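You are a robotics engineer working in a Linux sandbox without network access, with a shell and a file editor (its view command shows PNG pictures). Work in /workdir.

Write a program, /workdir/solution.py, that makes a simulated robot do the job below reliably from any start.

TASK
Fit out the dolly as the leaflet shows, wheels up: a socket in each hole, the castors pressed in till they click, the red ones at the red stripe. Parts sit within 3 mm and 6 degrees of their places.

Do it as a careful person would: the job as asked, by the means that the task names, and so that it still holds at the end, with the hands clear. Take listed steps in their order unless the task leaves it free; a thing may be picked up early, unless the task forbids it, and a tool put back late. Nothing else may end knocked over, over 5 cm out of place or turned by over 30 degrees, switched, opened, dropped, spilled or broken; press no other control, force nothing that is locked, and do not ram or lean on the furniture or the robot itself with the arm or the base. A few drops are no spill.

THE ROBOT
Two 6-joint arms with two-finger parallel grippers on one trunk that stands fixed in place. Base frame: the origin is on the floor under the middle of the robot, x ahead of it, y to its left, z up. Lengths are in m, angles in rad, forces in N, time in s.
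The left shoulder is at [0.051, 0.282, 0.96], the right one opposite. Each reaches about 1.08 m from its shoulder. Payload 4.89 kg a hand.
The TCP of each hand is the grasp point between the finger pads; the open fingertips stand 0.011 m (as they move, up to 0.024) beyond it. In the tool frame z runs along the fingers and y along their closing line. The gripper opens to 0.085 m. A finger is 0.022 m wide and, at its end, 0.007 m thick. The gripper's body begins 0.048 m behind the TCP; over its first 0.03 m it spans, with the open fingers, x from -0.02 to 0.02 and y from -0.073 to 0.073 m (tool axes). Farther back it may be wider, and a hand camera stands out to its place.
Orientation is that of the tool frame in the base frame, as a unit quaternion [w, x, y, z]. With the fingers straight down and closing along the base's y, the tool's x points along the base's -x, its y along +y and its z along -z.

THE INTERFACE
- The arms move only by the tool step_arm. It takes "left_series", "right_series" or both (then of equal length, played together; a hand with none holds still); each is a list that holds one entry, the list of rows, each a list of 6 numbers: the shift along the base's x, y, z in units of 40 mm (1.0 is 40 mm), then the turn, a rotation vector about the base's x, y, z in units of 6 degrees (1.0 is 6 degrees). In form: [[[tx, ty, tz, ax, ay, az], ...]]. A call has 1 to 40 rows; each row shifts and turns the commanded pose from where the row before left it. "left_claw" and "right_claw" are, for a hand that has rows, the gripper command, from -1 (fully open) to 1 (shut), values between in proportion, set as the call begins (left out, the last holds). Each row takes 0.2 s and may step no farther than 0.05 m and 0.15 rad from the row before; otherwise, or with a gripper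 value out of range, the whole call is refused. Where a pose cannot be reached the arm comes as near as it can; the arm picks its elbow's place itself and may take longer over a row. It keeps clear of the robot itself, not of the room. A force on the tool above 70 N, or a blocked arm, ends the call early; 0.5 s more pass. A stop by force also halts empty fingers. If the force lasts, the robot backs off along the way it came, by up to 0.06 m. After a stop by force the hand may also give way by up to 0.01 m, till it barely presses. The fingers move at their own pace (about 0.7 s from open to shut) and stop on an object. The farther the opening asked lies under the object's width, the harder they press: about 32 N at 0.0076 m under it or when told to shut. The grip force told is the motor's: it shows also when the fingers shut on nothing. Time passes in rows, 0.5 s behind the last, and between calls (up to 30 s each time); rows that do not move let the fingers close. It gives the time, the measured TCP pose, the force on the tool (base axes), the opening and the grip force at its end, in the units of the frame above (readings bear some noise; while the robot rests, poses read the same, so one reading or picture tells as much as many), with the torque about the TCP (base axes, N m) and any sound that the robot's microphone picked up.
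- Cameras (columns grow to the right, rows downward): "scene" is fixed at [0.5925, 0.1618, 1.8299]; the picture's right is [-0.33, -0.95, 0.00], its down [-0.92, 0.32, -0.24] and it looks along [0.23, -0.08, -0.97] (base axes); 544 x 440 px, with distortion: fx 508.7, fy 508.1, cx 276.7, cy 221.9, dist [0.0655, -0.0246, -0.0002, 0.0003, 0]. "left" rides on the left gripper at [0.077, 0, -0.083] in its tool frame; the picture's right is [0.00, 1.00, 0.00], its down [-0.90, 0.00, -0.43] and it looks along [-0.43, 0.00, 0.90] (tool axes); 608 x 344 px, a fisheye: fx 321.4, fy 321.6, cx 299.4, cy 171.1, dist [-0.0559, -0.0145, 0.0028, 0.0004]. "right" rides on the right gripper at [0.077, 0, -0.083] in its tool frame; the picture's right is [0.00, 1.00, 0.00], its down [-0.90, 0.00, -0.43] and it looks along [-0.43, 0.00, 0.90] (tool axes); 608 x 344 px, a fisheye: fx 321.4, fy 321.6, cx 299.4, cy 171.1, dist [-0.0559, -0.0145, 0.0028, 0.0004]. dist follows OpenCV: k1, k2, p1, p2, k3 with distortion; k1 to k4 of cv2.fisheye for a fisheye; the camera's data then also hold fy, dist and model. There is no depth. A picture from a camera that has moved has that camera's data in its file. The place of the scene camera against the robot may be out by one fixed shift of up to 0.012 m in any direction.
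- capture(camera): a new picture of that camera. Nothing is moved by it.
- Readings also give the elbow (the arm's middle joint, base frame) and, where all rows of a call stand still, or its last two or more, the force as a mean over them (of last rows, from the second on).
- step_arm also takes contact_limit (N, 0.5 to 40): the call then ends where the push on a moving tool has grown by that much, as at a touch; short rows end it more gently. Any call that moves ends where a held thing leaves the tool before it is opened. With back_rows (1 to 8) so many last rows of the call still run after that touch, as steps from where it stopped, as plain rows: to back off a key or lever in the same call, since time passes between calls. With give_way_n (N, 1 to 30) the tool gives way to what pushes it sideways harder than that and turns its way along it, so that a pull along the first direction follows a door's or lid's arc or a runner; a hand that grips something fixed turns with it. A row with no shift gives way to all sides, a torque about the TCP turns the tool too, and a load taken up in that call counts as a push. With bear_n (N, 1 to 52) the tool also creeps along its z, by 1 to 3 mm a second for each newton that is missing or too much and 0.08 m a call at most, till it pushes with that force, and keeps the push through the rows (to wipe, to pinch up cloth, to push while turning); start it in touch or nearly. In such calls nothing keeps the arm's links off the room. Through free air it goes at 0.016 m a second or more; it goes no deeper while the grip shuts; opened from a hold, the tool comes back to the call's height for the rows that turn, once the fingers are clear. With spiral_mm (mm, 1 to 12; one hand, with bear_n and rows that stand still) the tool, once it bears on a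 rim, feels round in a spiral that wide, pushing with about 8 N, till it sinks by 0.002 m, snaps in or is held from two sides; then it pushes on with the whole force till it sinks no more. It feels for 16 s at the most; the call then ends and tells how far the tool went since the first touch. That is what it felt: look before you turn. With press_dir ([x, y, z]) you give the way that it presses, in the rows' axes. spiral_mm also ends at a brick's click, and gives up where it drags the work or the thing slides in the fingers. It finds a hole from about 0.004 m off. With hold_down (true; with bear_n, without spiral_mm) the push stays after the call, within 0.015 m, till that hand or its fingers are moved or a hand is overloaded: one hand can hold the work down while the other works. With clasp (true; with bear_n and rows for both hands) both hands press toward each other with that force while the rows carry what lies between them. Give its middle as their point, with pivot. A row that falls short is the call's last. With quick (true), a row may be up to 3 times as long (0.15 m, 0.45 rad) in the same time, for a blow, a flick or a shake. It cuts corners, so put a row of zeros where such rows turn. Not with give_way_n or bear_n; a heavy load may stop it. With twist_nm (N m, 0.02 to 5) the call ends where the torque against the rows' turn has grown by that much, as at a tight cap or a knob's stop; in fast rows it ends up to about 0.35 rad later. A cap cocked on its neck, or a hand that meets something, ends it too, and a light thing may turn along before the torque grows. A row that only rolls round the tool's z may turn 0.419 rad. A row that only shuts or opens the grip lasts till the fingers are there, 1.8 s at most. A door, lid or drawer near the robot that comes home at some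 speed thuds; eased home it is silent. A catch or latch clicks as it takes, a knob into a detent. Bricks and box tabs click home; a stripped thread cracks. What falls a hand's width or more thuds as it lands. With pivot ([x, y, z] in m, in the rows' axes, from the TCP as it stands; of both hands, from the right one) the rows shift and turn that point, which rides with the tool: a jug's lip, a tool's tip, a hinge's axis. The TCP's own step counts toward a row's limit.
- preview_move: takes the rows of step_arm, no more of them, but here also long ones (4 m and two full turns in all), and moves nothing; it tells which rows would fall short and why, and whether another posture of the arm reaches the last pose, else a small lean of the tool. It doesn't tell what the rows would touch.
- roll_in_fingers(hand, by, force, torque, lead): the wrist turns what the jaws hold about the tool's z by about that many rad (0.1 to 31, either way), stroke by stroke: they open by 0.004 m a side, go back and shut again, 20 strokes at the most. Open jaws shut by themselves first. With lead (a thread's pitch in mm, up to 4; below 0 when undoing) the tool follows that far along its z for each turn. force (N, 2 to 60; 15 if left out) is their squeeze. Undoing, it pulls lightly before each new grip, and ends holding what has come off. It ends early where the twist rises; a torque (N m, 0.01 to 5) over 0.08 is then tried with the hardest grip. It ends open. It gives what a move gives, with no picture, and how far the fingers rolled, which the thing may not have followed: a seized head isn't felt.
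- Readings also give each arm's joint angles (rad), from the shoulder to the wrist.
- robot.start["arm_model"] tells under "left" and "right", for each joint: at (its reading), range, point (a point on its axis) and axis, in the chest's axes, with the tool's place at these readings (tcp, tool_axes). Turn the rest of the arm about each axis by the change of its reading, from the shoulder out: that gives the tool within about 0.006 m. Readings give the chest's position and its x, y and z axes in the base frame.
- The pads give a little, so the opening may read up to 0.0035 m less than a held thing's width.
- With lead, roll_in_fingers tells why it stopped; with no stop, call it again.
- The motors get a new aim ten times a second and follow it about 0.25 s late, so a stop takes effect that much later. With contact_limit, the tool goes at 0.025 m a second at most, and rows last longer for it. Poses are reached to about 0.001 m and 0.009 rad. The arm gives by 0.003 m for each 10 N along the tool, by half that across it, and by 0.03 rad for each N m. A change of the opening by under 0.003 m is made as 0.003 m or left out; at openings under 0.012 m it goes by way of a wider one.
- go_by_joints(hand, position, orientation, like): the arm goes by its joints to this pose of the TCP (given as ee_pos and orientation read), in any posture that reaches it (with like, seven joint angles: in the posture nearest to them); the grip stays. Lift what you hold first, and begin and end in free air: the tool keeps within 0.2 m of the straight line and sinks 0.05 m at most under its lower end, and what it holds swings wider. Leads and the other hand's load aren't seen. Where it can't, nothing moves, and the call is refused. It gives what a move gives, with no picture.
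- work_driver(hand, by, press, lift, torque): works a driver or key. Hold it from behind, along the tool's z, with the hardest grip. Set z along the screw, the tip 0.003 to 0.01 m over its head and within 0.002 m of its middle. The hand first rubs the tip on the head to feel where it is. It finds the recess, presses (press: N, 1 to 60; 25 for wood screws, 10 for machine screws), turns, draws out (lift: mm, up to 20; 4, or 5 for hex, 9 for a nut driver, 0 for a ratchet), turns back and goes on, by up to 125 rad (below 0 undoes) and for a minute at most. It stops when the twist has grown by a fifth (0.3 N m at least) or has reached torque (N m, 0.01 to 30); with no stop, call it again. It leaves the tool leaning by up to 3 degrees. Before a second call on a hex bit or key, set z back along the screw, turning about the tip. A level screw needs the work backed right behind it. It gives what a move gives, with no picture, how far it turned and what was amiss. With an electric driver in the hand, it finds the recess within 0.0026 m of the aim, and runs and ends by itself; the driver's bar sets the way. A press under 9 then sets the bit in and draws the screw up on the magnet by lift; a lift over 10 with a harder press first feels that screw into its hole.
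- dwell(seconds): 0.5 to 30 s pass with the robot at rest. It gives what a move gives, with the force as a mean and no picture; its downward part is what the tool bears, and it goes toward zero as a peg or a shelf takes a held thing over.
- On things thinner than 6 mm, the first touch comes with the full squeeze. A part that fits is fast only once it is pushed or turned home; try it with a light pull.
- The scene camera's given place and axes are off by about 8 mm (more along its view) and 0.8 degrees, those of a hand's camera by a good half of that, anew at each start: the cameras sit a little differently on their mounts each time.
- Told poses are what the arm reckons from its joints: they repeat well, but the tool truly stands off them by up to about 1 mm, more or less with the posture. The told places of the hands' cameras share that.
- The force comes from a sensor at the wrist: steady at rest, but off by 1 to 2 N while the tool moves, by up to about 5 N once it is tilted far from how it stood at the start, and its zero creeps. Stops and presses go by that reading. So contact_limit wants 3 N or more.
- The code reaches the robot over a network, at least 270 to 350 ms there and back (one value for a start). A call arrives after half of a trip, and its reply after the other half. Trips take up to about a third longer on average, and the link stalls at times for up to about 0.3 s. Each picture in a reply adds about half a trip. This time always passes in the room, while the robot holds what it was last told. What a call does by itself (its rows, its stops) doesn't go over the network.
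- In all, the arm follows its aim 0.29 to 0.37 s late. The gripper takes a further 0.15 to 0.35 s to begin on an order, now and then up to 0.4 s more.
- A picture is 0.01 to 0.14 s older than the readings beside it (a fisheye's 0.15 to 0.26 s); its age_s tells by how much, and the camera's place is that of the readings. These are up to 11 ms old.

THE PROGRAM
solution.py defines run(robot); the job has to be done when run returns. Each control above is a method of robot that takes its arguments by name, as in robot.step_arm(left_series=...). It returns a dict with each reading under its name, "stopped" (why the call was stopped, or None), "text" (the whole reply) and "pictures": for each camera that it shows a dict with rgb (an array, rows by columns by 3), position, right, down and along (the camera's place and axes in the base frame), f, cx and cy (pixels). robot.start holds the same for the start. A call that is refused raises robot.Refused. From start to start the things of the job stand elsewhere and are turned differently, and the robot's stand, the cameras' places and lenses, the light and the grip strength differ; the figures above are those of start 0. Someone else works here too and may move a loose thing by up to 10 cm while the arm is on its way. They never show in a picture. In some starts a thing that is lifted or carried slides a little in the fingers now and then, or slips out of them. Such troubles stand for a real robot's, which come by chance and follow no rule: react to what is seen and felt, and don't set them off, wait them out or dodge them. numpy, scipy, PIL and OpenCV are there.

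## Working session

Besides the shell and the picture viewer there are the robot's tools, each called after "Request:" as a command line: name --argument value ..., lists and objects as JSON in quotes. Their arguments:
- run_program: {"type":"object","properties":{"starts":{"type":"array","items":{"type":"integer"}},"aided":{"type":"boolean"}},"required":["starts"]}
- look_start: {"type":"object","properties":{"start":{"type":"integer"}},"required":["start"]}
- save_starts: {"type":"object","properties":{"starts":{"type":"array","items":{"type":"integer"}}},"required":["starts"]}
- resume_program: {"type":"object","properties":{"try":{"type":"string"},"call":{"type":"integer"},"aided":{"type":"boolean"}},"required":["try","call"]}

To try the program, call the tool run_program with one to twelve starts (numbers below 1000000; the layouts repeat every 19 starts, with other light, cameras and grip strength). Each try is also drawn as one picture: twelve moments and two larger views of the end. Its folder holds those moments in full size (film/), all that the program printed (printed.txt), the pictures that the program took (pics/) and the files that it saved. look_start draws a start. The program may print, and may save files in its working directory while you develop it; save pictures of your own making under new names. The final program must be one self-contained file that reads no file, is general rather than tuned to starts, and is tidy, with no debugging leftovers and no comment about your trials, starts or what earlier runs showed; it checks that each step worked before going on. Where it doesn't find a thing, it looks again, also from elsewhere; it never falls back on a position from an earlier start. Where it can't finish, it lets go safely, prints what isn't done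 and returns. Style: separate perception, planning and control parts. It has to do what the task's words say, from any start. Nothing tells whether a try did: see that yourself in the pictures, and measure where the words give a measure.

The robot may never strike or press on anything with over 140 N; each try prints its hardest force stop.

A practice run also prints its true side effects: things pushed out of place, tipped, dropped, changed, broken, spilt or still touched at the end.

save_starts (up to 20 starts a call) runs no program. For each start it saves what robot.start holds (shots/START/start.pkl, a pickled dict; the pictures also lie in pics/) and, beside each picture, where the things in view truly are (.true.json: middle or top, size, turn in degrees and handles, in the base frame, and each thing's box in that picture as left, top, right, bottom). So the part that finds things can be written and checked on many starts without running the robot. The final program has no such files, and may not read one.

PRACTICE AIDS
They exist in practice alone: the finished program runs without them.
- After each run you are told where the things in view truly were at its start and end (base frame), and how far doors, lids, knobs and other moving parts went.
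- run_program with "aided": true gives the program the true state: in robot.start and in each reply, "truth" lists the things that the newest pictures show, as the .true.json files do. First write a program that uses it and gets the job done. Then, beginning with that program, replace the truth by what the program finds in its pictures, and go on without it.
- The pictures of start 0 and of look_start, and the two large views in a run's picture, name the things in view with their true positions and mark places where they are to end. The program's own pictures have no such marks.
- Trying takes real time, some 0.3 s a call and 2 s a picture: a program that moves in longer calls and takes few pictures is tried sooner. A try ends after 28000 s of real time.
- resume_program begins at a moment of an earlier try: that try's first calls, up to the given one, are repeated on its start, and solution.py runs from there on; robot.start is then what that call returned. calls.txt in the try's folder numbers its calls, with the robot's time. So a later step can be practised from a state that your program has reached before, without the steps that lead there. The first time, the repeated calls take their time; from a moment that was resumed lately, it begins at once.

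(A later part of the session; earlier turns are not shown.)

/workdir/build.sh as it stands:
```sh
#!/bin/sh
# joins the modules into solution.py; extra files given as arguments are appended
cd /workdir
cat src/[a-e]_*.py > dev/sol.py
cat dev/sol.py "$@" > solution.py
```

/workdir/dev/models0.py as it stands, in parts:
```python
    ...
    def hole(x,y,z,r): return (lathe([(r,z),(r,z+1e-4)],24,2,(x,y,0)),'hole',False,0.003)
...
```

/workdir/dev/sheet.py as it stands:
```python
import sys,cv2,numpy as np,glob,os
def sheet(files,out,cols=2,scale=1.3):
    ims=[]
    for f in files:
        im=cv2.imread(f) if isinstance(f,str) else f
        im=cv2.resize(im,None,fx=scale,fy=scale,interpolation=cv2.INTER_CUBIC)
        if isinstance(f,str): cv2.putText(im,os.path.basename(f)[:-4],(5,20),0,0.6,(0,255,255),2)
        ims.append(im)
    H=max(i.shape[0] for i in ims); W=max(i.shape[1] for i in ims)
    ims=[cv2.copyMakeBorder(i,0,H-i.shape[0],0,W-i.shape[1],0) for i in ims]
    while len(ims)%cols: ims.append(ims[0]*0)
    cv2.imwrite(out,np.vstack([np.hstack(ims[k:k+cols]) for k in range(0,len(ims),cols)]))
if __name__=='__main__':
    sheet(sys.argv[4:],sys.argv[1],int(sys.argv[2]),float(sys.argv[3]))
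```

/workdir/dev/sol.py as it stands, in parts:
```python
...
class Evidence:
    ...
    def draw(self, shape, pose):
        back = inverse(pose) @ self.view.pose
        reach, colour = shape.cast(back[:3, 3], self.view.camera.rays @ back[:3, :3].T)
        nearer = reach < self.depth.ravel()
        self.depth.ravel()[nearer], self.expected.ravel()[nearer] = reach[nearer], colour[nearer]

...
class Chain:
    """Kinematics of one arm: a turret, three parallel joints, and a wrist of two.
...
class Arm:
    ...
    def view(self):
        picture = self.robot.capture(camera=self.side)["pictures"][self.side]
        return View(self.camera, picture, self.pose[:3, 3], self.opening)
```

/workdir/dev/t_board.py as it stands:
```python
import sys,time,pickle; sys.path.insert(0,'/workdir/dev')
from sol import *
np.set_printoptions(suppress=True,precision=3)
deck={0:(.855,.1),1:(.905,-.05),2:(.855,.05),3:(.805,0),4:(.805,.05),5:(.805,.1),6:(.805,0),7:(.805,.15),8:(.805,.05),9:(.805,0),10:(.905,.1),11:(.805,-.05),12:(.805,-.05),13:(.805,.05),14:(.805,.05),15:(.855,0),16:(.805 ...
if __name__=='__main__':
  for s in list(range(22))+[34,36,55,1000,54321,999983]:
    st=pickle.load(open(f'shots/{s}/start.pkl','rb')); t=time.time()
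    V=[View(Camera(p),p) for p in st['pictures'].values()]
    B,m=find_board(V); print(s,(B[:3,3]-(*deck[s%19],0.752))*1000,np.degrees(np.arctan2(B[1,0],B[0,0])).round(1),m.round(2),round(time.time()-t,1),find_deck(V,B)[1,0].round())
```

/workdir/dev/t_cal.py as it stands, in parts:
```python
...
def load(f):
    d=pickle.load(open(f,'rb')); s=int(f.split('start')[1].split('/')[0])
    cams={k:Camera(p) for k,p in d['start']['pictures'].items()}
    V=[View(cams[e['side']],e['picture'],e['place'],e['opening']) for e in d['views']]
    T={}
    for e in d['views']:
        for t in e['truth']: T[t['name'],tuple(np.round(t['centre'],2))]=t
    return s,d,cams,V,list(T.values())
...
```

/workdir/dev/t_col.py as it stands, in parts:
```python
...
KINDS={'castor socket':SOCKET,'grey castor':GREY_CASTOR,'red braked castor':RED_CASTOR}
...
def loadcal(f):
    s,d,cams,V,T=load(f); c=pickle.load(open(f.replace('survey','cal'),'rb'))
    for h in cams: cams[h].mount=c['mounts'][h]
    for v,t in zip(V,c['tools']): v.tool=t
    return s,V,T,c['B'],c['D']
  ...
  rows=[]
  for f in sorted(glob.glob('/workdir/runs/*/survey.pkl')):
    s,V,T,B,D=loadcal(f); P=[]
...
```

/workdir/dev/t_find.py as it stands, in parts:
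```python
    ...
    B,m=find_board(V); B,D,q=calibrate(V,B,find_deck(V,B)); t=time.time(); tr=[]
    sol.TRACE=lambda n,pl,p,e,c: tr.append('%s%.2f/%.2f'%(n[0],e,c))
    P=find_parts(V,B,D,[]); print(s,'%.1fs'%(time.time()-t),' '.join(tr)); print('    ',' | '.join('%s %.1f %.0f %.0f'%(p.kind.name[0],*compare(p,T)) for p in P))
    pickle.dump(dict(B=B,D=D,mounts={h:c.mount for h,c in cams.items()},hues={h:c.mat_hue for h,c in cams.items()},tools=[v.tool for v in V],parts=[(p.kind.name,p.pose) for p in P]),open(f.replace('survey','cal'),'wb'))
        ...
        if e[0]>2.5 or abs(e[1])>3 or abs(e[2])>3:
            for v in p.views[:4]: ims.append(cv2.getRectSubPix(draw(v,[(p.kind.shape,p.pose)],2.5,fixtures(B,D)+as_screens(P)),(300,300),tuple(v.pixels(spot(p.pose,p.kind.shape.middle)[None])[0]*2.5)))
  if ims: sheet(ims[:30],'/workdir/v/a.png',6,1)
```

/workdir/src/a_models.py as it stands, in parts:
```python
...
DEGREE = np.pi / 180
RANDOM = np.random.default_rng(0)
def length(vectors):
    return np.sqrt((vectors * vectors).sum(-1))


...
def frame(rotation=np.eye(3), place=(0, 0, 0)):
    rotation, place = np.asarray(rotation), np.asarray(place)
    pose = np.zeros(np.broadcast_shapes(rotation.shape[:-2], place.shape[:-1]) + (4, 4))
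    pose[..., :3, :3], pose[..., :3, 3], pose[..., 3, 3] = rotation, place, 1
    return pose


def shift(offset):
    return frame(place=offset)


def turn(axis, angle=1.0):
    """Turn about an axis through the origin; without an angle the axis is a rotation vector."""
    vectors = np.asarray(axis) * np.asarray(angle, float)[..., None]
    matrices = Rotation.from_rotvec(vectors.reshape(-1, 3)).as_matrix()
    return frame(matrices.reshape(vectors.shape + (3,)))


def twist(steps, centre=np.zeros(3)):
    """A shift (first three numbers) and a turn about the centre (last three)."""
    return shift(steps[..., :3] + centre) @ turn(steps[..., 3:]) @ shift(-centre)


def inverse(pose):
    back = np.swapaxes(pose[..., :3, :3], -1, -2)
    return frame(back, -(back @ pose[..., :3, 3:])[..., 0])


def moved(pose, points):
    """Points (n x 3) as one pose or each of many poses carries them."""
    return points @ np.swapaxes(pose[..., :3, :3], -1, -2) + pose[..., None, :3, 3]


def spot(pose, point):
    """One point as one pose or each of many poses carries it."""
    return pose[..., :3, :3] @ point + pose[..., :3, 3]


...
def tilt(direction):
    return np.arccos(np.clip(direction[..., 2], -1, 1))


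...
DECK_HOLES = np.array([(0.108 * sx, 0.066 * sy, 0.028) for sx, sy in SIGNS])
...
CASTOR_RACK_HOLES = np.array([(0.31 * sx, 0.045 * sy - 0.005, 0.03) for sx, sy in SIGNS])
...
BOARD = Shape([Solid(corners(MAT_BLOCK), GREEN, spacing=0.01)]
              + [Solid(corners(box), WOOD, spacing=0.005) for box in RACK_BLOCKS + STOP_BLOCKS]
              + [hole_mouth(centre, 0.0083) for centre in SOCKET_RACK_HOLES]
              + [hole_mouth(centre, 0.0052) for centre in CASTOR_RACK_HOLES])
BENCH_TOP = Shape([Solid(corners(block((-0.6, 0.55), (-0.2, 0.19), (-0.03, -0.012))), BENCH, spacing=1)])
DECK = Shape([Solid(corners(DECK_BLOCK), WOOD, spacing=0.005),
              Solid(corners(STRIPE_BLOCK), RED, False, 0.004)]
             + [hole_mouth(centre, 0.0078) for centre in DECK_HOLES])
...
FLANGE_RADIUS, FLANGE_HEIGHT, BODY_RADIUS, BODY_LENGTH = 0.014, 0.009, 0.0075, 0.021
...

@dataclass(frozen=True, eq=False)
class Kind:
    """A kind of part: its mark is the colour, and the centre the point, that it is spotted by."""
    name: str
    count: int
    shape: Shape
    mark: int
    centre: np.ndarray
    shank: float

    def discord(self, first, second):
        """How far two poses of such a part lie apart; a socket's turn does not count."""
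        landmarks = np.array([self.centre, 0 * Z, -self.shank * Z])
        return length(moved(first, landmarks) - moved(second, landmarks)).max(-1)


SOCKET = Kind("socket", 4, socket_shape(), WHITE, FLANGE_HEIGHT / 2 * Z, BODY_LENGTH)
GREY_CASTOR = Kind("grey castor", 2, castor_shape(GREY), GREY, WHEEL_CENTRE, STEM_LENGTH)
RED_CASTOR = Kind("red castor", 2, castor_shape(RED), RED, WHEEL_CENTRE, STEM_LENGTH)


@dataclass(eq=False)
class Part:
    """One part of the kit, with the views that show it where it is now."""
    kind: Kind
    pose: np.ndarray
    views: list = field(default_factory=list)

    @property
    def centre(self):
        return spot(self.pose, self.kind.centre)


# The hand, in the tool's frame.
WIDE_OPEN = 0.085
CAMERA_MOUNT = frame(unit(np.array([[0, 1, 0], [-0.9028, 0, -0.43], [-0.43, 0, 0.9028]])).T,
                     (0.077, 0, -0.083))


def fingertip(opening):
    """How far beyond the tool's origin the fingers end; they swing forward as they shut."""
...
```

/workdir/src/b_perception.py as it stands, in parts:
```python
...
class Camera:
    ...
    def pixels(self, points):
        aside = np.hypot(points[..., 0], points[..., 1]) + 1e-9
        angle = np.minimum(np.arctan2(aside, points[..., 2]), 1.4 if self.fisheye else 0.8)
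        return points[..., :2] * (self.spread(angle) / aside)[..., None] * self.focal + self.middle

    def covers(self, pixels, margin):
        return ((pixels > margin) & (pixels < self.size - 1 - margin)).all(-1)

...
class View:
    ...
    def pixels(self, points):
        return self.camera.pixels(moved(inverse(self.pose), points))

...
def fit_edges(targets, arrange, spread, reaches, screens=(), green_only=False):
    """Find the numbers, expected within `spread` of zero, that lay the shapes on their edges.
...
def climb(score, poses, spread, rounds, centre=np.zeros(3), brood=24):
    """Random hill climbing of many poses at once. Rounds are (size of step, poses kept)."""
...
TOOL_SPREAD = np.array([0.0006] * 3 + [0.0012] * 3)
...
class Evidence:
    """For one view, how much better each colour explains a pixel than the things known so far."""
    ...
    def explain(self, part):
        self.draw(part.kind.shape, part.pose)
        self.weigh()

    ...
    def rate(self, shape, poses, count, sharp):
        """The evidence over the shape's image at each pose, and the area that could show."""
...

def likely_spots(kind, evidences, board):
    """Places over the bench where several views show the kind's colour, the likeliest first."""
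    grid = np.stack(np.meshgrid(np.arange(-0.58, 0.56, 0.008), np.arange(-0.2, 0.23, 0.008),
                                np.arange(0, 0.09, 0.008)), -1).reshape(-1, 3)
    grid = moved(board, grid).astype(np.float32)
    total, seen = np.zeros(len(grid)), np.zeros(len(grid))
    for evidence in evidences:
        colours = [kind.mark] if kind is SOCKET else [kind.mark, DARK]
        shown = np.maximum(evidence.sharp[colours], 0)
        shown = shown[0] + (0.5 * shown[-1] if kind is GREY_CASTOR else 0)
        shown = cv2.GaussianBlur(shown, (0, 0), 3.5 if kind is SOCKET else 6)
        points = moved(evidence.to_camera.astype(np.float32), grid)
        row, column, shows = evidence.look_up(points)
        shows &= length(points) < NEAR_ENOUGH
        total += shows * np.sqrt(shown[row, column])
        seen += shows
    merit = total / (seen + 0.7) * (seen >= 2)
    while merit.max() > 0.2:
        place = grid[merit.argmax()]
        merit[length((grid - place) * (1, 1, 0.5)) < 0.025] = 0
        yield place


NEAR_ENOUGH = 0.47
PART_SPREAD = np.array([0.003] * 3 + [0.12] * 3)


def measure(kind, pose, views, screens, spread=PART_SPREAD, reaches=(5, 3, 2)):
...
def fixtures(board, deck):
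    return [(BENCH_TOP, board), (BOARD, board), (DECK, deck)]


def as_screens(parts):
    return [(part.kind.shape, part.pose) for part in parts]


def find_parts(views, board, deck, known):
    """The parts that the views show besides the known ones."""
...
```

View /workdir/v/a.png

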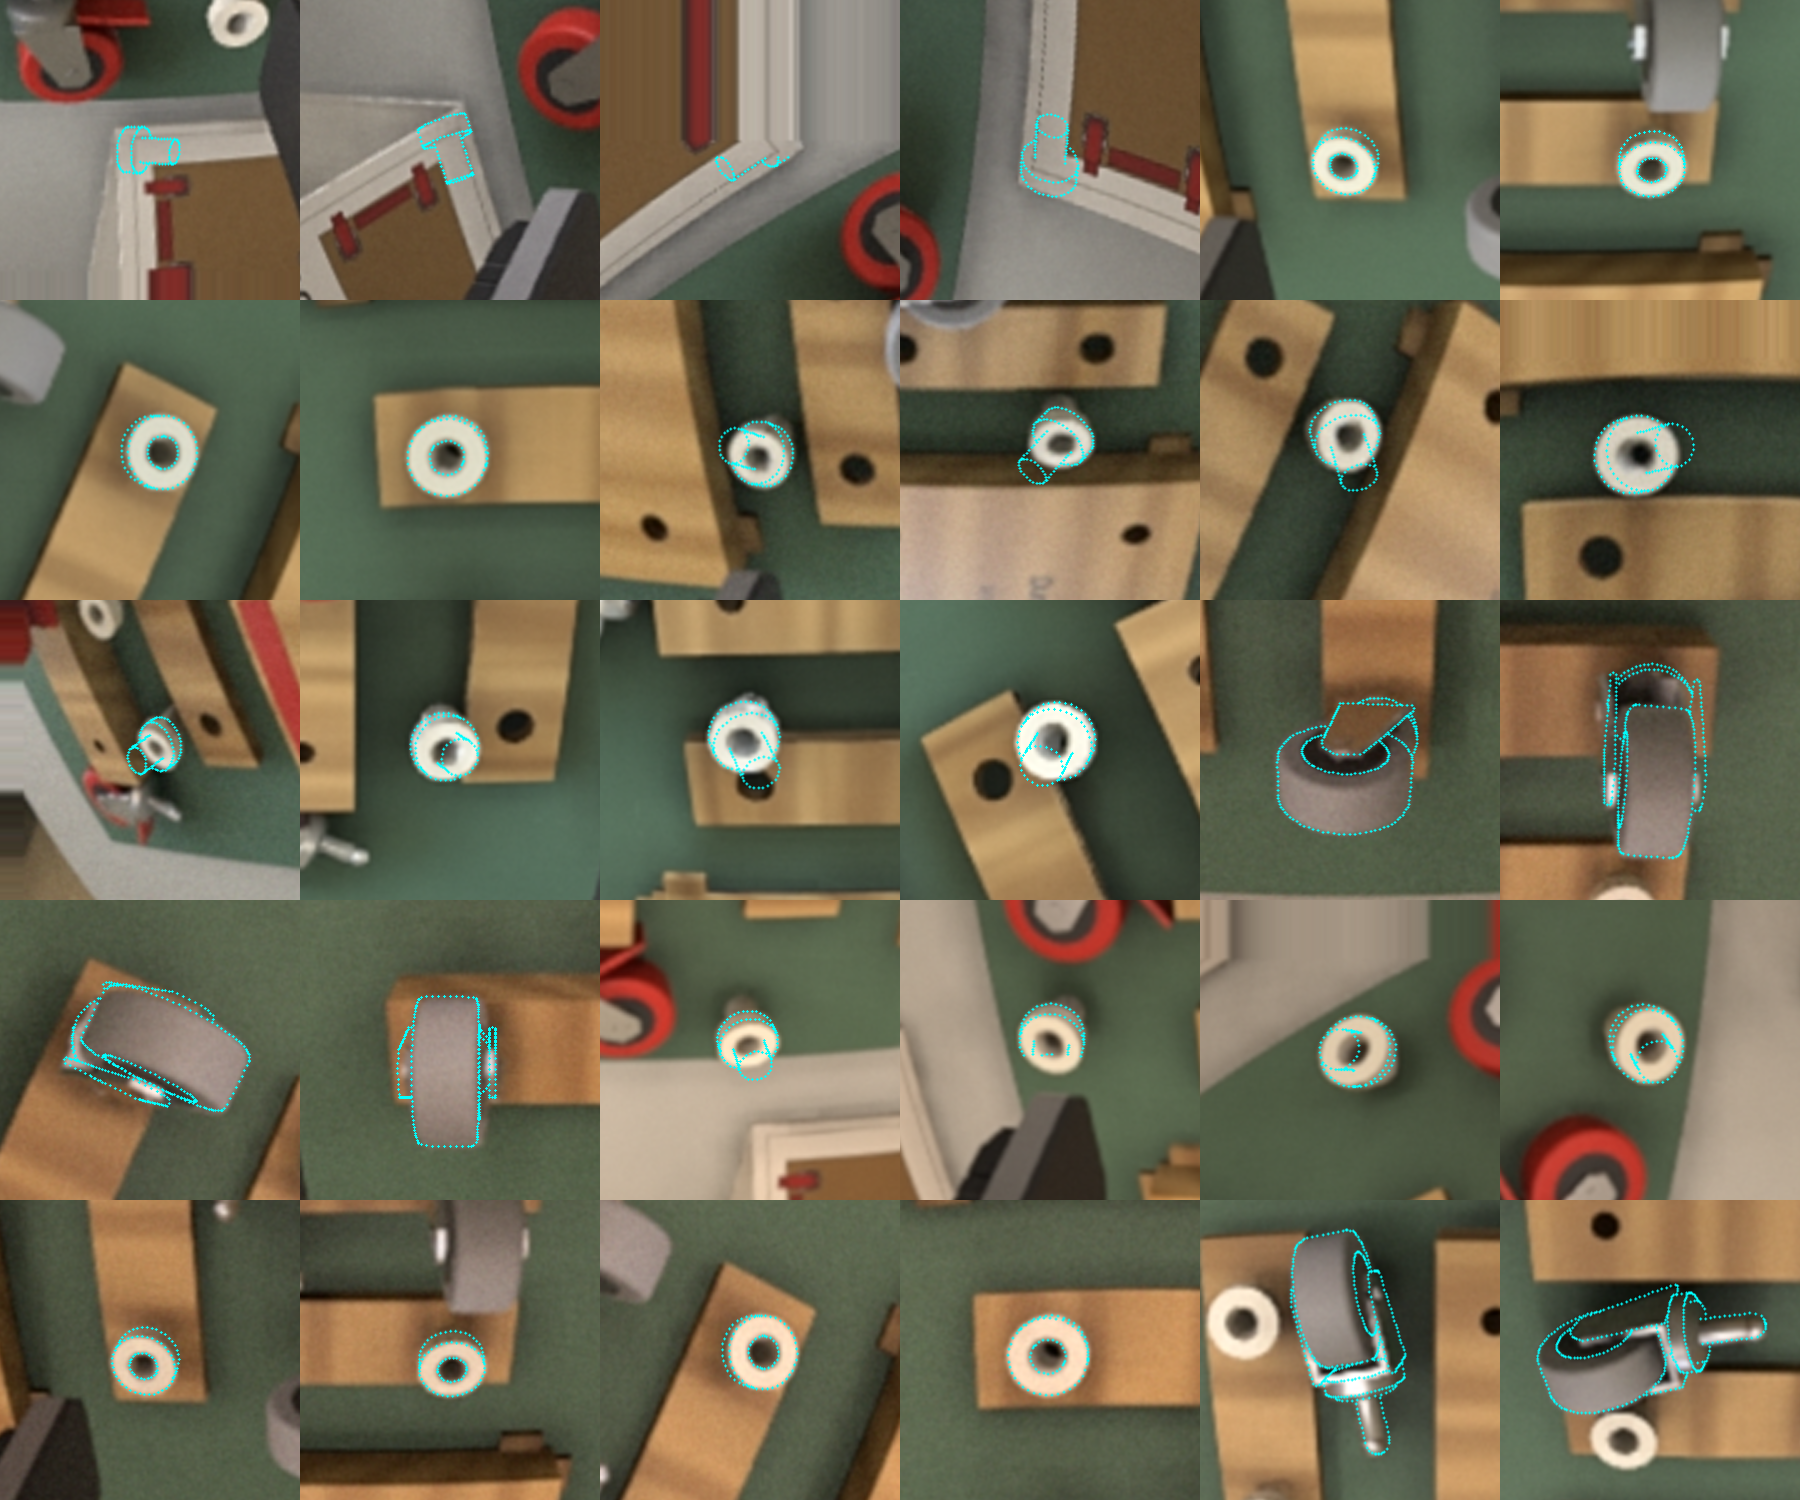

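View /workdir/start0/pics/000_scene.png

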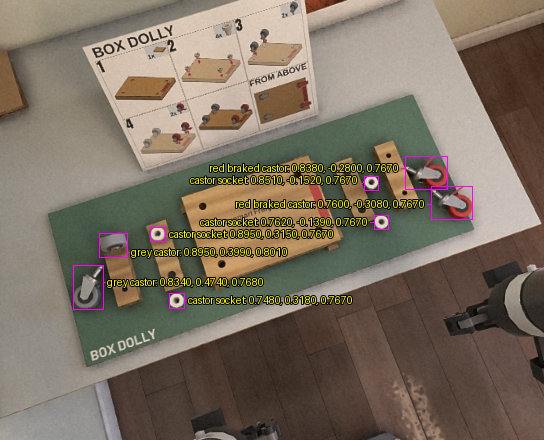

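```bash
cd /workdir && python - <<'EOF'
import re
p='src/b_perception.py'; s=open(p).read()
head=s[:s.index('NEAR_ENOUGH = 0.47')]
head=head.replace('def likely_spots(','NEAR_ENOUGH = 0.47\n\n\ndef likely_spots(')
tail='''@dataclass
class Reading:
    """A part's pose, and how well the edges and the colours bear it out (0 to 1)."""
    pose: np.ndarray
    edges: float
    colours: float
    merit: float


FREE_SPREAD = np.array([0.003] * 3 + [0.12] * 3)
UPRIGHT_SPREAD = np.array([0.003] * 3 + [0.002, 0.002, 0.12])
SEATED_SPREAD = np.array([0.0002] * 3 + [0.002, 0.002, 0.12])
SEARCH_SPREAD = np.array([0.005] * 3 + [0.25] * 3)
SEARCH_ROUNDS = [(1, 90), (0.8, 60), (0.6, 45), (0.45, 32), (0.35, 24), (0.25, 18), (0.18, 12)]


def measure(kind, pose, views, screens, spread=FREE_SPREAD, axes=np.eye(4), reaches=(5, 3, 2)):
    """Fit a part to its edges; the spread is meant along the given axes of the part's frame.

    Gives its pose and, per view, the count of edge points shown and of those borne out.
    """
    def arrange(step):
        return pose @ axes @ twist(step, spot(inverse(axes), kind.centre)) @ inverse(axes)

    back = inverse(np.array([view.pose for view in views]))
    numbers, shown, borne = fit_edges([(view, kind.shape) for view in views],
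                                      lambda step: back @ arrange(step), spread, reaches, screens)
    return arrange(numbers), shown, borne


def read(kind, pose, evidences, screens, **options):
    """Measure a part near the given pose, and judge the result."""
    pose, shown, borne = measure(kind, pose, [e.view for e in evidences], screens, **options)
    evidence, area = np.sum([e.rate(kind.shape, pose[None], None, True) for e in evidences], 0)[:, 0]
    return Reading(pose, borne.sum() / max(shown.sum(), 30), evidence / max(area, 1e-4),
                   borne.sum() * 1.5e-6 + evidence - 0.2 * area)


def best_by_colour(kind, poses, evidences, spread, count):
    """Improve the poses until the colours agree with them; gives the best few that differ."""
    def score(tried, scale):
        points, sharp = (40, False) if scale > 0.4 else (120, scale < 0.2)
        return sum(evidence.rate(kind.shape, tried, points, sharp)[0] for evidence in evidences)

    poses = poses[np.argsort(-score(poses, 1))[:len(poses) // 20]]
    poses, best = climb(score, poses, spread, SEARCH_ROUNDS, kind.centre)[0], []
    while len(poses) and len(best) < count:
        best.append(poses[0])
        poses = poses[kind.discord(poses, poses[0]) > 0.005]
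    return best


def read_spot(kind, place, evidences, screens):
    """The pose of that kind of part, lying any way, that best explains the views of a place."""
    def scattered(turns):
        return shift(place + RANDOM.normal(size=(len(turns), 3)) * 0.004) @ turns @ shift(-kind.centre)

    any_way = scattered(frame(Rotation.random(3000, random_state=RANDOM).as_matrix()))
    upright = scattered(turn(Z, np.linspace(0, 2 * np.pi, 400)))
    poses = (best_by_colour(kind, any_way, evidences, SEARCH_SPREAD, 4)
             + best_by_colour(kind, upright, evidences, SEARCH_SPREAD * (1, 1, 1, 0, 0, 1), 2))
    return max((read(kind, pose, evidences, screens) for pose in poses), key=lambda r: r.merit)


def views_of(place, views):
    return [view for view in views if length(view.pose[:3, 3] - place) < NEAR_ENOUGH
            and view.camera.covers(view.pixels(place[None]), 0)[0]]


class Scene:
    """What is known of the bench: the board, the deck and the parts, all from the pictures."""

    def __init__(self, board, deck):
        self.board, self.deck, self.parts = board, deck, []

    def screens(self, without=None):
        return ([(BENCH_TOP, self.board), (BOARD, self.board), (DECK, self.deck)]
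                + [(part.kind.shape, part.pose) for part in self.parts if part is not without])

    def missing(self, kind):
        return kind.count - sum(part.kind is kind for part in self.parts)

    def places(self, kind):
        """The finished poses of that kind of part, the far ones first."""
        holes = DECK_HOLES + (kind is not SOCKET) * FLANGE_HEIGHT * Z
        ends = {SOCKET: holes[:, 0] != 0, GREY_CASTOR: holes[:, 0] < 0, RED_CASTOR: holes[:, 0] > 0}
        poses = self.deck @ shift(holes[ends[kind]])
        return poses[np.argsort(-np.round((inverse(self.board) @ poses)[:, 1, 3], 1), kind="stable")]

    def seats(self, kind):
        """Where the origin of that kind of part lies when it stands in a hole."""
        if kind is SOCKET:
            return moved(self.deck, DECK_HOLES)
        return np.r_[moved(self.board, CASTOR_RACK_HOLES),
                     moved(self.deck, DECK_HOLES + FLANGE_HEIGHT * Z)]

    def register(self, view, load=()):
        """Correct the tool's pose in a view by the board and the deck; `load` is what it holds."""
        def arrange(numbers):
            return inverse(view.told @ twist(numbers) @ view.camera.mount) @ poses

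        poses = np.array([self.board, self.deck])
        numbers = fit_edges([(view, BOARD), (view, DECK)], arrange, TOOL_SPREAD, (4, 3, 2),
                            self.screens() + list(load))[0]
        view.tool = view.told @ twist(numbers)
        return view

    def measure(self, part, pose):
        """Fit a part to its views. One that is all but upright or in a hole is taken to be so.

        Gives the share of its edges that each view bears out, and how many it shows.
        """
        kind, screens = part.kind, self.screens(without=part)
        fits = [measure(kind, pose, part.views, screens)]
        pose, seats = fits[0][0], self.seats(kind)
        if tilt(pose[:3, 2]) < 10 * DEGREE:
            upright = turn(Z, np.arctan2(pose[1, 0], pose[0, 0]))
            upright[:3, 3] = spot(pose, kind.centre) - spot(upright, kind.centre)
            seat, spread = seats[length(seats - upright[:3, 3]).argmin()], UPRIGHT_SPREAD
            if length(seat - upright[:3, 3]) < 0.005:
                upright[:3, 3], spread = seat, SEATED_SPREAD
            fits.append(measure(kind, upright, part.views, screens, spread))
        part.pose, shown, borne = fits[-1] if fits[-1][2].sum() > 0.85 * fits[0][2].sum() else fits[0]
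        return borne / np.maximum(shown, 30), shown

    def find_missing(self, views):
        """Add the parts that the views show besides the known ones."""
        evidences = [Evidence(view, self.screens()) for view in views]
        for kind in (RED_CASTOR, GREY_CASTOR, SOCKET):
            barren = []
            while self.missing(kind) and len(barren) < 8:
                place = next((place for place in likely_spots(kind, evidences, self.board)
                              if all(length(place - other) > 0.02 for other in barren)), None)
                if place is None:
                    break
                near = views_of(place, views)
                reading = read_spot(kind, place, [e for e in evidences if e.view in near],
                                    self.screens())
                TRACE(kind.name, spot(inverse(self.board), place), reading)
                if kind.is_shown_by(reading):
                    part = Part(kind, reading.pose, near)
                    self.measure(part, part.pose)
                    self.parts.append(part)
                    for evidence in evidences:
                        evidence.explain(part)
                else:
                    barren.append(place)


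def TRACE(*a): pass
'''
open(p,'w').write(head+tail)
p='src/a_models.py'; s=open(p).read()
s=s.replace('''        return length(moved(first, landmarks) - moved(second, landmarks)).max(-1)
''','''        return length(moved(first, landmarks) - moved(second, landmarks)).max(-1)

    def is_shown_by(self, reading):
        """A socket has few edges, all clear; a castor's steel mirrors what lies round it."""
        least_edges = 0.52 if self is SOCKET else 0.35
        return (reading.edges > least_edges and reading.colours > 0.15
                and reading.edges + reading.colours > 0.7)
''')
open(p,'w').write(s)
p='dev/t_find.py'; s=open(p).read()
s=s.replace("sol.TRACE=lambda n,pl,p,e,c: tr.append('%s%.2f/%.2f'%(n[0],e,c))","sol.TRACE=lambda n,pl,r: tr.append('%s%.2f/%.2f'%(n[0],r.edges,r.colours)+('' if r.edges>0.42 else str(pl.round(2))))")
s=s.replace("P=find_parts(V,B,D,[]);","S=Scene(B,D); S.find_missing(V); P=S.parts;").replace("fixtures(B,D)+as_screens(P)","S.screens()")
open(p,'w').write(s)
EOF
./build.sh && cd dev && python t_find.py
```

```text
57 10.0s r0.66/0.58 r0.67/0.51 g0.65/0.80 g0.47/0.69 s0.71/0.86 s0.72/0.82 s0.71/0.81 s0.77/0.81
     r 0.8 -0 -1 | r 0.2 0 0 | g 1.2 0 -0 | g 0.8 1 0 | s 1.0 0 0 | s 0.8 0 0 | s 0.7 0 0 | s 1.1 0 0
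58 9.5s r0.65/0.51 r0.65/0.59 g0.74/0.85 g0.75/0.76 s0.65/0.85 s0.70/0.86 s0.77/0.87 s0.79/0.76
     r 0.6 0 -0 | r 1.0 -0 0 | g 0.9 0 0 | g 0.8 1 0 | s 0.8 0 0 | s 0.8 0 0 | s 0.9 0 0 | s 1.2 0 0
59 9.2s r0.72/0.64 r0.71/0.54 g0.71/0.85 g0.47/0.68 s0.73/0.88 s0.76/0.87 s0.81/0.78 s0.84/0.75
     r 0.8 0 -1 | r 0.6 -0 -1 | g 0.7 0 -0 | g 0.9 -0 0 | s 0.9 0 0 | s 0.9 0 0 | s 0.9 0 0 | s 1.0 0 0
61 9.0s r0.79/0.63 r0.74/0.56 g0.69/0.81 g0.60/0.76 s0.78/0.82 s0.83/0.77 s0.77/0.77 s0.81/0.73
     r 0.5 -0 -0 | r 0.5 -0 -0 | g 1.1 0 0 | g 1.4 0 -0 | s 0.7 0 0 | s 0.9 0 0 | s 0.8 0 0 | s 1.0 0 0
63 9.3s r0.75/0.56 r0.75/0.51 g0.69/0.82 g0.75/0.85 s0.76/0.82 s0.68/0.79 s0.73/0.77 s0.76/0.78
     r 0.6 -0 0 | r 1.0 -0 0 | g 1.5 -0 -1 | g 1.1 1 1 | s 0.9 0 0 | s 0.9 0 0 | s 1.0 0 0 | s 0.8 0 0
65 9.1s r0.53/0.38 r0.68/0.61 g0.68/0.85 g0.48/0.70 s0.62/0.85 s0.76/0.87 s0.74/0.82 s0.80/0.78
     r 4.1 1 -11 | r 1.2 0 -0 | g 0.9 1 1 | g 0.4 -0 0 | s 1.1 0 0 | s 0.5 0 0 | s 0.8 0 0 | s 0.9 0 0
68 9.0s r0.56/0.29 r0.72/0.62 g0.71/0.86 g0.69/0.81 s0.67/0.84 s0.73/0.86 s0.68/0.84 s0.75/0.70
     r 0.6 0 -1 | r 0.5 0 -1 | g 0.5 -0 1 | g 0.3 -0 -0 | s 0.5 0 0 | s 0.8 0 0 | s 0.6 0 0 | s 0.6 0 0
69 8.7s r0.66/0.58 r0.68/0.57 g0.70/0.85 g0.45/0.67 s0.73/0.86 s0.80/0.91 s0.79/0.75 s0.80/0.88
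     r 0.6 -1 -1 | r 1.3 -0 -0 | g 1.0 1 -1 | g 12.7 -177 46 | s 0.9 0 0 | s 0.5 0 0 | s 0.7 0 0 | s 1.5 0 0
71 9.2s r0.74/0.56 r0.68/0.57 g0.67/0.83 g0.55/0.71 s0.78/0.84 s0.76/0.84 s0.83/0.75 s0.79/0.73
     r 1.3 1 -1 | r 0.8 -0 -0 | g 0.9 0 -0 | g 0.7 0 -0 | s 0.4 0 0 | s 0.7 0 0 | s 0.8 0 0 | s 0.8 0 0
72 8.9s r0.69/0.50 r0.70/0.61 g0.63/0.62 g0.72/0.79 s0.75/0.87 s0.78/0.86 s0.85/0.83 s0.77/0.71
     r 1.1 0 0 | r 0.2 1 -0 | g 0.2 0 0 | g 0.9 1 1 | s 0.7 0 -0 | s 0.3 0 0 | s 0.6 0 0 | s 0.6 0 0
73 11.6s r0.64/0.31 r0.77/0.56 g0.61/0.85 g0.45/0.72 s0.64/0.83 s0.63/0.84 s0.13/0.95[-0.58 -0.02  0.09] s0.08/0.95[-0.56 -0.04  0.09] s0.07/0.96[-0.57  0.01  0.09] s0.81/0.79 s0.00/0.98[-0.58  0.03  0.08] s0.14/0.81[-0.56 -0.2   0.03] s0.10/0.96[-0.58 -0.06  0.06] s0.54/0.65
     r 0.9 1 -1 | r 1.0 -1 -0 | g 1.3 1 -0 | g 0.9 1 0 | s 1.4 0 0 | s 1.0 0 0 | s 1.0 0 0 | s 175.0 0 117
```

```bash
cd /workdir/dev && python - <<'EOF'
from t_cal import *
d=pickle.load(open('/workdir/shots/0/start.pkl','rb'))
print(Chain(d,'left').limits, Chain(d,'right').limits)
import json
for s in range(19):
    T={}
    for f in glob.glob('/workdir/shots/%d/pics/*.true.json'%s)+glob.glob('/workdir/shots/%d/*.true.json'%s):
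        j=json.load(open(f)); j=j if isinstance(j,list) else j.get('things',j)
        for t in j:
            if 'castor' in t['name']: T[t['name'],tuple(t['centre'])]=t
    o=DECKS[s]
    print(s,o,' '.join('%s(%d,%d,%d t%d)'%(t['name'][0].upper() if 'socket' not in t['name'] else 's',-(t['centre'][1]-o[1])*1000,(t['centre'][0]-o[0])*1000,(t['centre'][2]-.752)*1000,t['tilt']) for t in sorted(T.values(),key=lambda t:t['name'])))
EOF
```

```text
[[-2.97  2.97]
 [-1.66  1.95]
 [ 0.03  2.86]
 [-1.15  4.76]
 [-2.97  2.97]
 [-3.05  3.05]] [[-2.97  2.97]
 [-1.66  1.95]
 [ 0.03  2.86]
 [-1.15  4.76]
 [-2.97  2.97]
 [-3.05  3.05]]
0 (0.855, 0.1) s(-215,40,15 t0) s(-218,-106,15 t0) s(252,-4,15 t0) s(239,-92,15 t0) G(-299,40,49 t0) G(-374,-21,16 t91) R(380,-17,15 t91) R(408,-94,15 t91)
1 (0.905, -0.05) s(-215,39,15 t0) s(-183,-140,15 t0) s(260,-35,15 t0) s(214,-98,15 t0) G(-371,-32,16 t91) G(-312,-122,16 t91) R(360,32,15 t91) R(400,-92,15 t91)
2 (0.855, 0.05) s(-215,40,15 t0) s(-215,-49,15 t0) s(263,4,15 t0) s(290,-106,15 t0) G(-299,40,49 t0) G(-361,-90,22 t107) R(348,95,15 t91) R(387,-13,15 t91)
3 (0.805, 0) s(-215,39,15 t0) s(-195,-89,15 t0) s(252,30,15 t0) s(254,-104,15 t0) G(-299,39,49 t0) G(-354,-40,16 t91) R(310,143,15 t91) R(383,-16,15 t91)
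4 (0.805, 0.05) s(-215,39,15 t0) s(-215,-50,15 t0) s(256,64,15 t0) s(184,-107,15 t0) G(-365,15,16 t91) G(-286,-102,16 t91) R(348,85,15 t91) R(313,-124,15 t91)
5 (0.805, 0.1) s(-215,39,15 t0) s(-191,-132,15 t0) s(219,89,15 t0) s(248,22,15 t0) G(-299,39,49 t0) G(-252,-79,16 t91) R(392,93,15 t91) R(390,-82,15 t91)
6 (0.805, 0) s(-215,39,15 t0) s(-177,-58,15 t0) s(185,92,15 t0) s(215,-50,15 t0) G(-366,-25,16 t91) G(-278,-84,16 t91) R(261,101,15 t91) R(363,-74,15 t91)
7 (0.805, 0.15) s(-215,39,15 t0) s(-132,-133,15 t0) s(217,113,15 t0) s(183,-69,15 t0) G(-299,39,49 t0) G(-292,-123,16 t91) R(312,132,15 t91) R(383,-40,15 t91)
8 (0.805, 0.05) s(-215,39,15 t0) s(-209,-96,15 t0) s(215,39,15 t0) s(263,-30,15 t0) G(-299,39,49 t0) G(-297,-115,16 t91) R(338,39,42 t11) R(281,-134,15 t91)
9 (0.805, 0) s(-215,39,15 t0) s(-165,-149,15 t0) s(298,102,15 t0) s(274,-43,15 t0) G(-299,39,49 t0) G(-299,-50,49 t0) R(354,91,15 t91) R(398,-39,15 t91)
10 (0.905, 0.1) s(-215,39,15 t0) s(-154,-139,15 t0) s(185,-50,15 t0) s(248,-84,15 t0) G(-299,39,49 t0) G(-284,-131,16 t91) R(375,43,15 t91) R(368,-143,15 t91)
11 (0.805, -0.05) s(-175,23,15 t0) s(-191,-132,15 t0) s(249,39,15 t0) s(248,-48,15 t0) G(-372,-13,16 t91) G(-267,-43,16 t88) R(330,103,15 t91) R(315,-63,46 t21)
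12 (0.805, -0.05) s(-215,39,15 t0) s(-166,-142,15 t0) s(231,131,15 t0) s(177,-67,15 t0) G(-299,39,49 t0) G(-250,-69,19 t97) R(303,99,15 t91) R(382,0,15 t91)
13 (0.805, 0.05) s(-183,12,15 t0) s(-182,-106,15 t0) s(262,-15,15 t0) s(265,-100,15 t0) G(-299,39,49 t0) G(-359,-109,16 t91) R(387,88,15 t91) R(398,-80,15 t91)
14 (0.805, 0.05) s(-215,39,15 t0) s(-215,-50,15 t0) s(174,36,15 t0) s(238,-110,15 t0) G(-255,-37,25 t97) G(-355,-83,16 t91) R(272,124,15 t91) R(381,-73,15 t91)
15 (0.855, 0) s(-179,10,15 t0) s(-205,-138,15 t0) s(173,94,15 t0) s(185,-91,11 t72) G(-299,40,49 t0) G(-373,-39,16 t91) R(273,113,15 t91) R(246,-90,26 t100)
16 (0.805, 0.05) s(-181,19,15 t0) s(-223,-130,15 t0) s(274,67,15 t0) s(263,-124,15 t0) G(-299,39,49 t0) G(-287,-138,16 t91) R(331,42,42 t12) R(355,-55,15 t91)
17 (0.805, 0.15) s(-215,39,15 t0) s(-181,-60,15 t0) s(248,8,15 t0) s(227,-91,15 t0) G(-299,39,49 t0) G(-282,-106,16 t91) R(329,101,15 t91) R(367,-79,15 t91)
18 (0.805, 0.05) s(-215,39,15 t0) s(-200,-143,15 t0) s(283,91,15 t0) s(257,-45,15 t0) G(-299,39,49 t0) G(-284,-109,16 t91) R(363,-41,15 t91) R(334,-128,15 t91)
```

View /workdir/v/a.png

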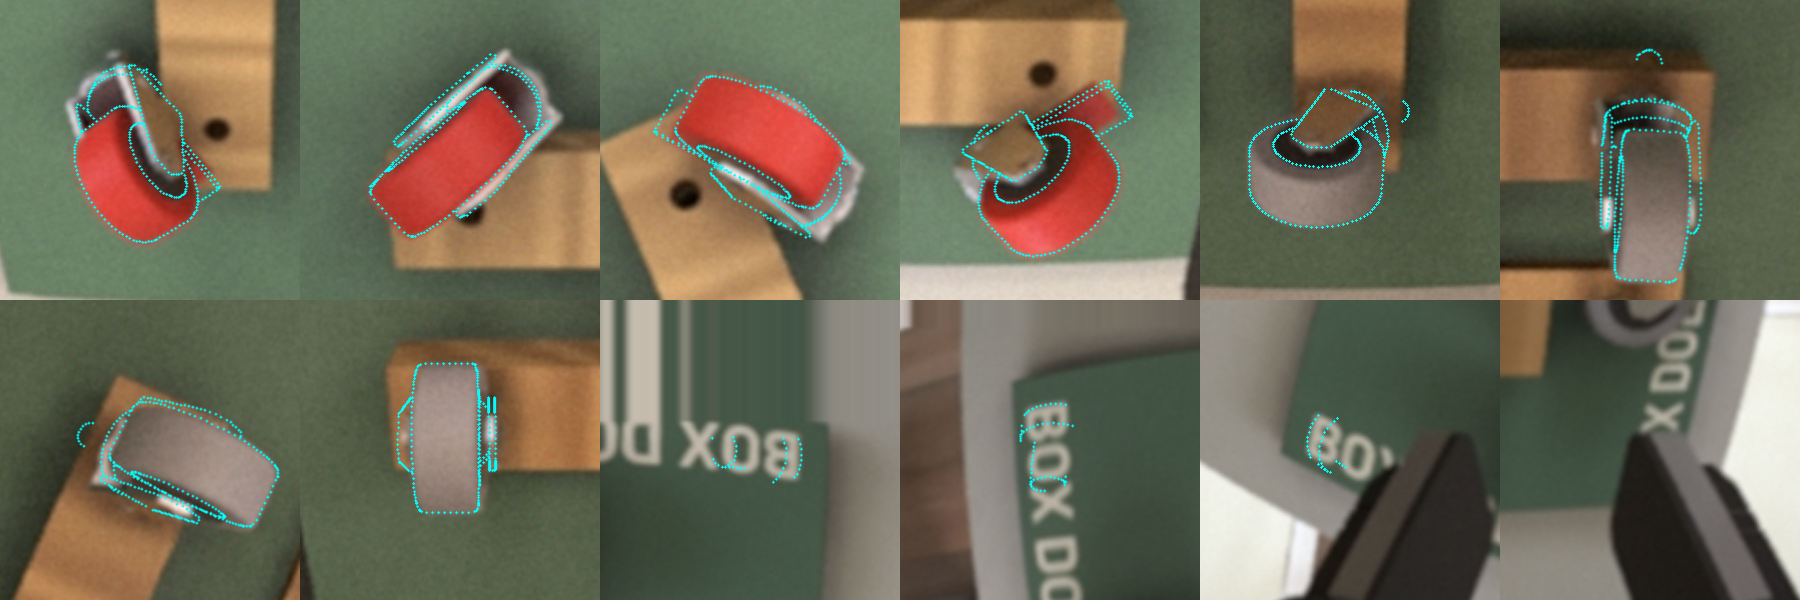

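```bash
cd /workdir/dev && cat > t_close.py <<'EOF'
from t_col import *
ims=[]
for f in sorted(glob.glob('/workdir/runs/*/survey.pkl')):
    s,V,T,B,D=loadcal(f)
    if s not in (71,72,61): continue
    c=pickle.load(open(f.replace('survey','cal'),'rb'))
    S=Scene(B,D); K={k.name:k for k in KINDS.values()}; S.parts=[Part(K[n],p) for n,p in c['parts']]
    for p in S.parts[2:4]:
        vs=sorted(views_of(p.centre,V),key=lambda v:length(v.pose[:3,3]-p.centre))[:2]
        for v in vs:
            at=tuple(v.pixels(spot(p.pose,p.kind.shape.middle)[None])[0]*3.5)
            ims.append(cv2.getRectSubPix(draw(v,[],3.5),(380,380),at))
            ims.append(cv2.getRectSubPix(draw(v,[(p.kind.shape,p.pose)],3.5,S.screens()),(380,380),at))
sheet(ims[8:24],'/workdir/v/a.png',4,1)
EOF
python t_close.py
```

```text
(no output)
```

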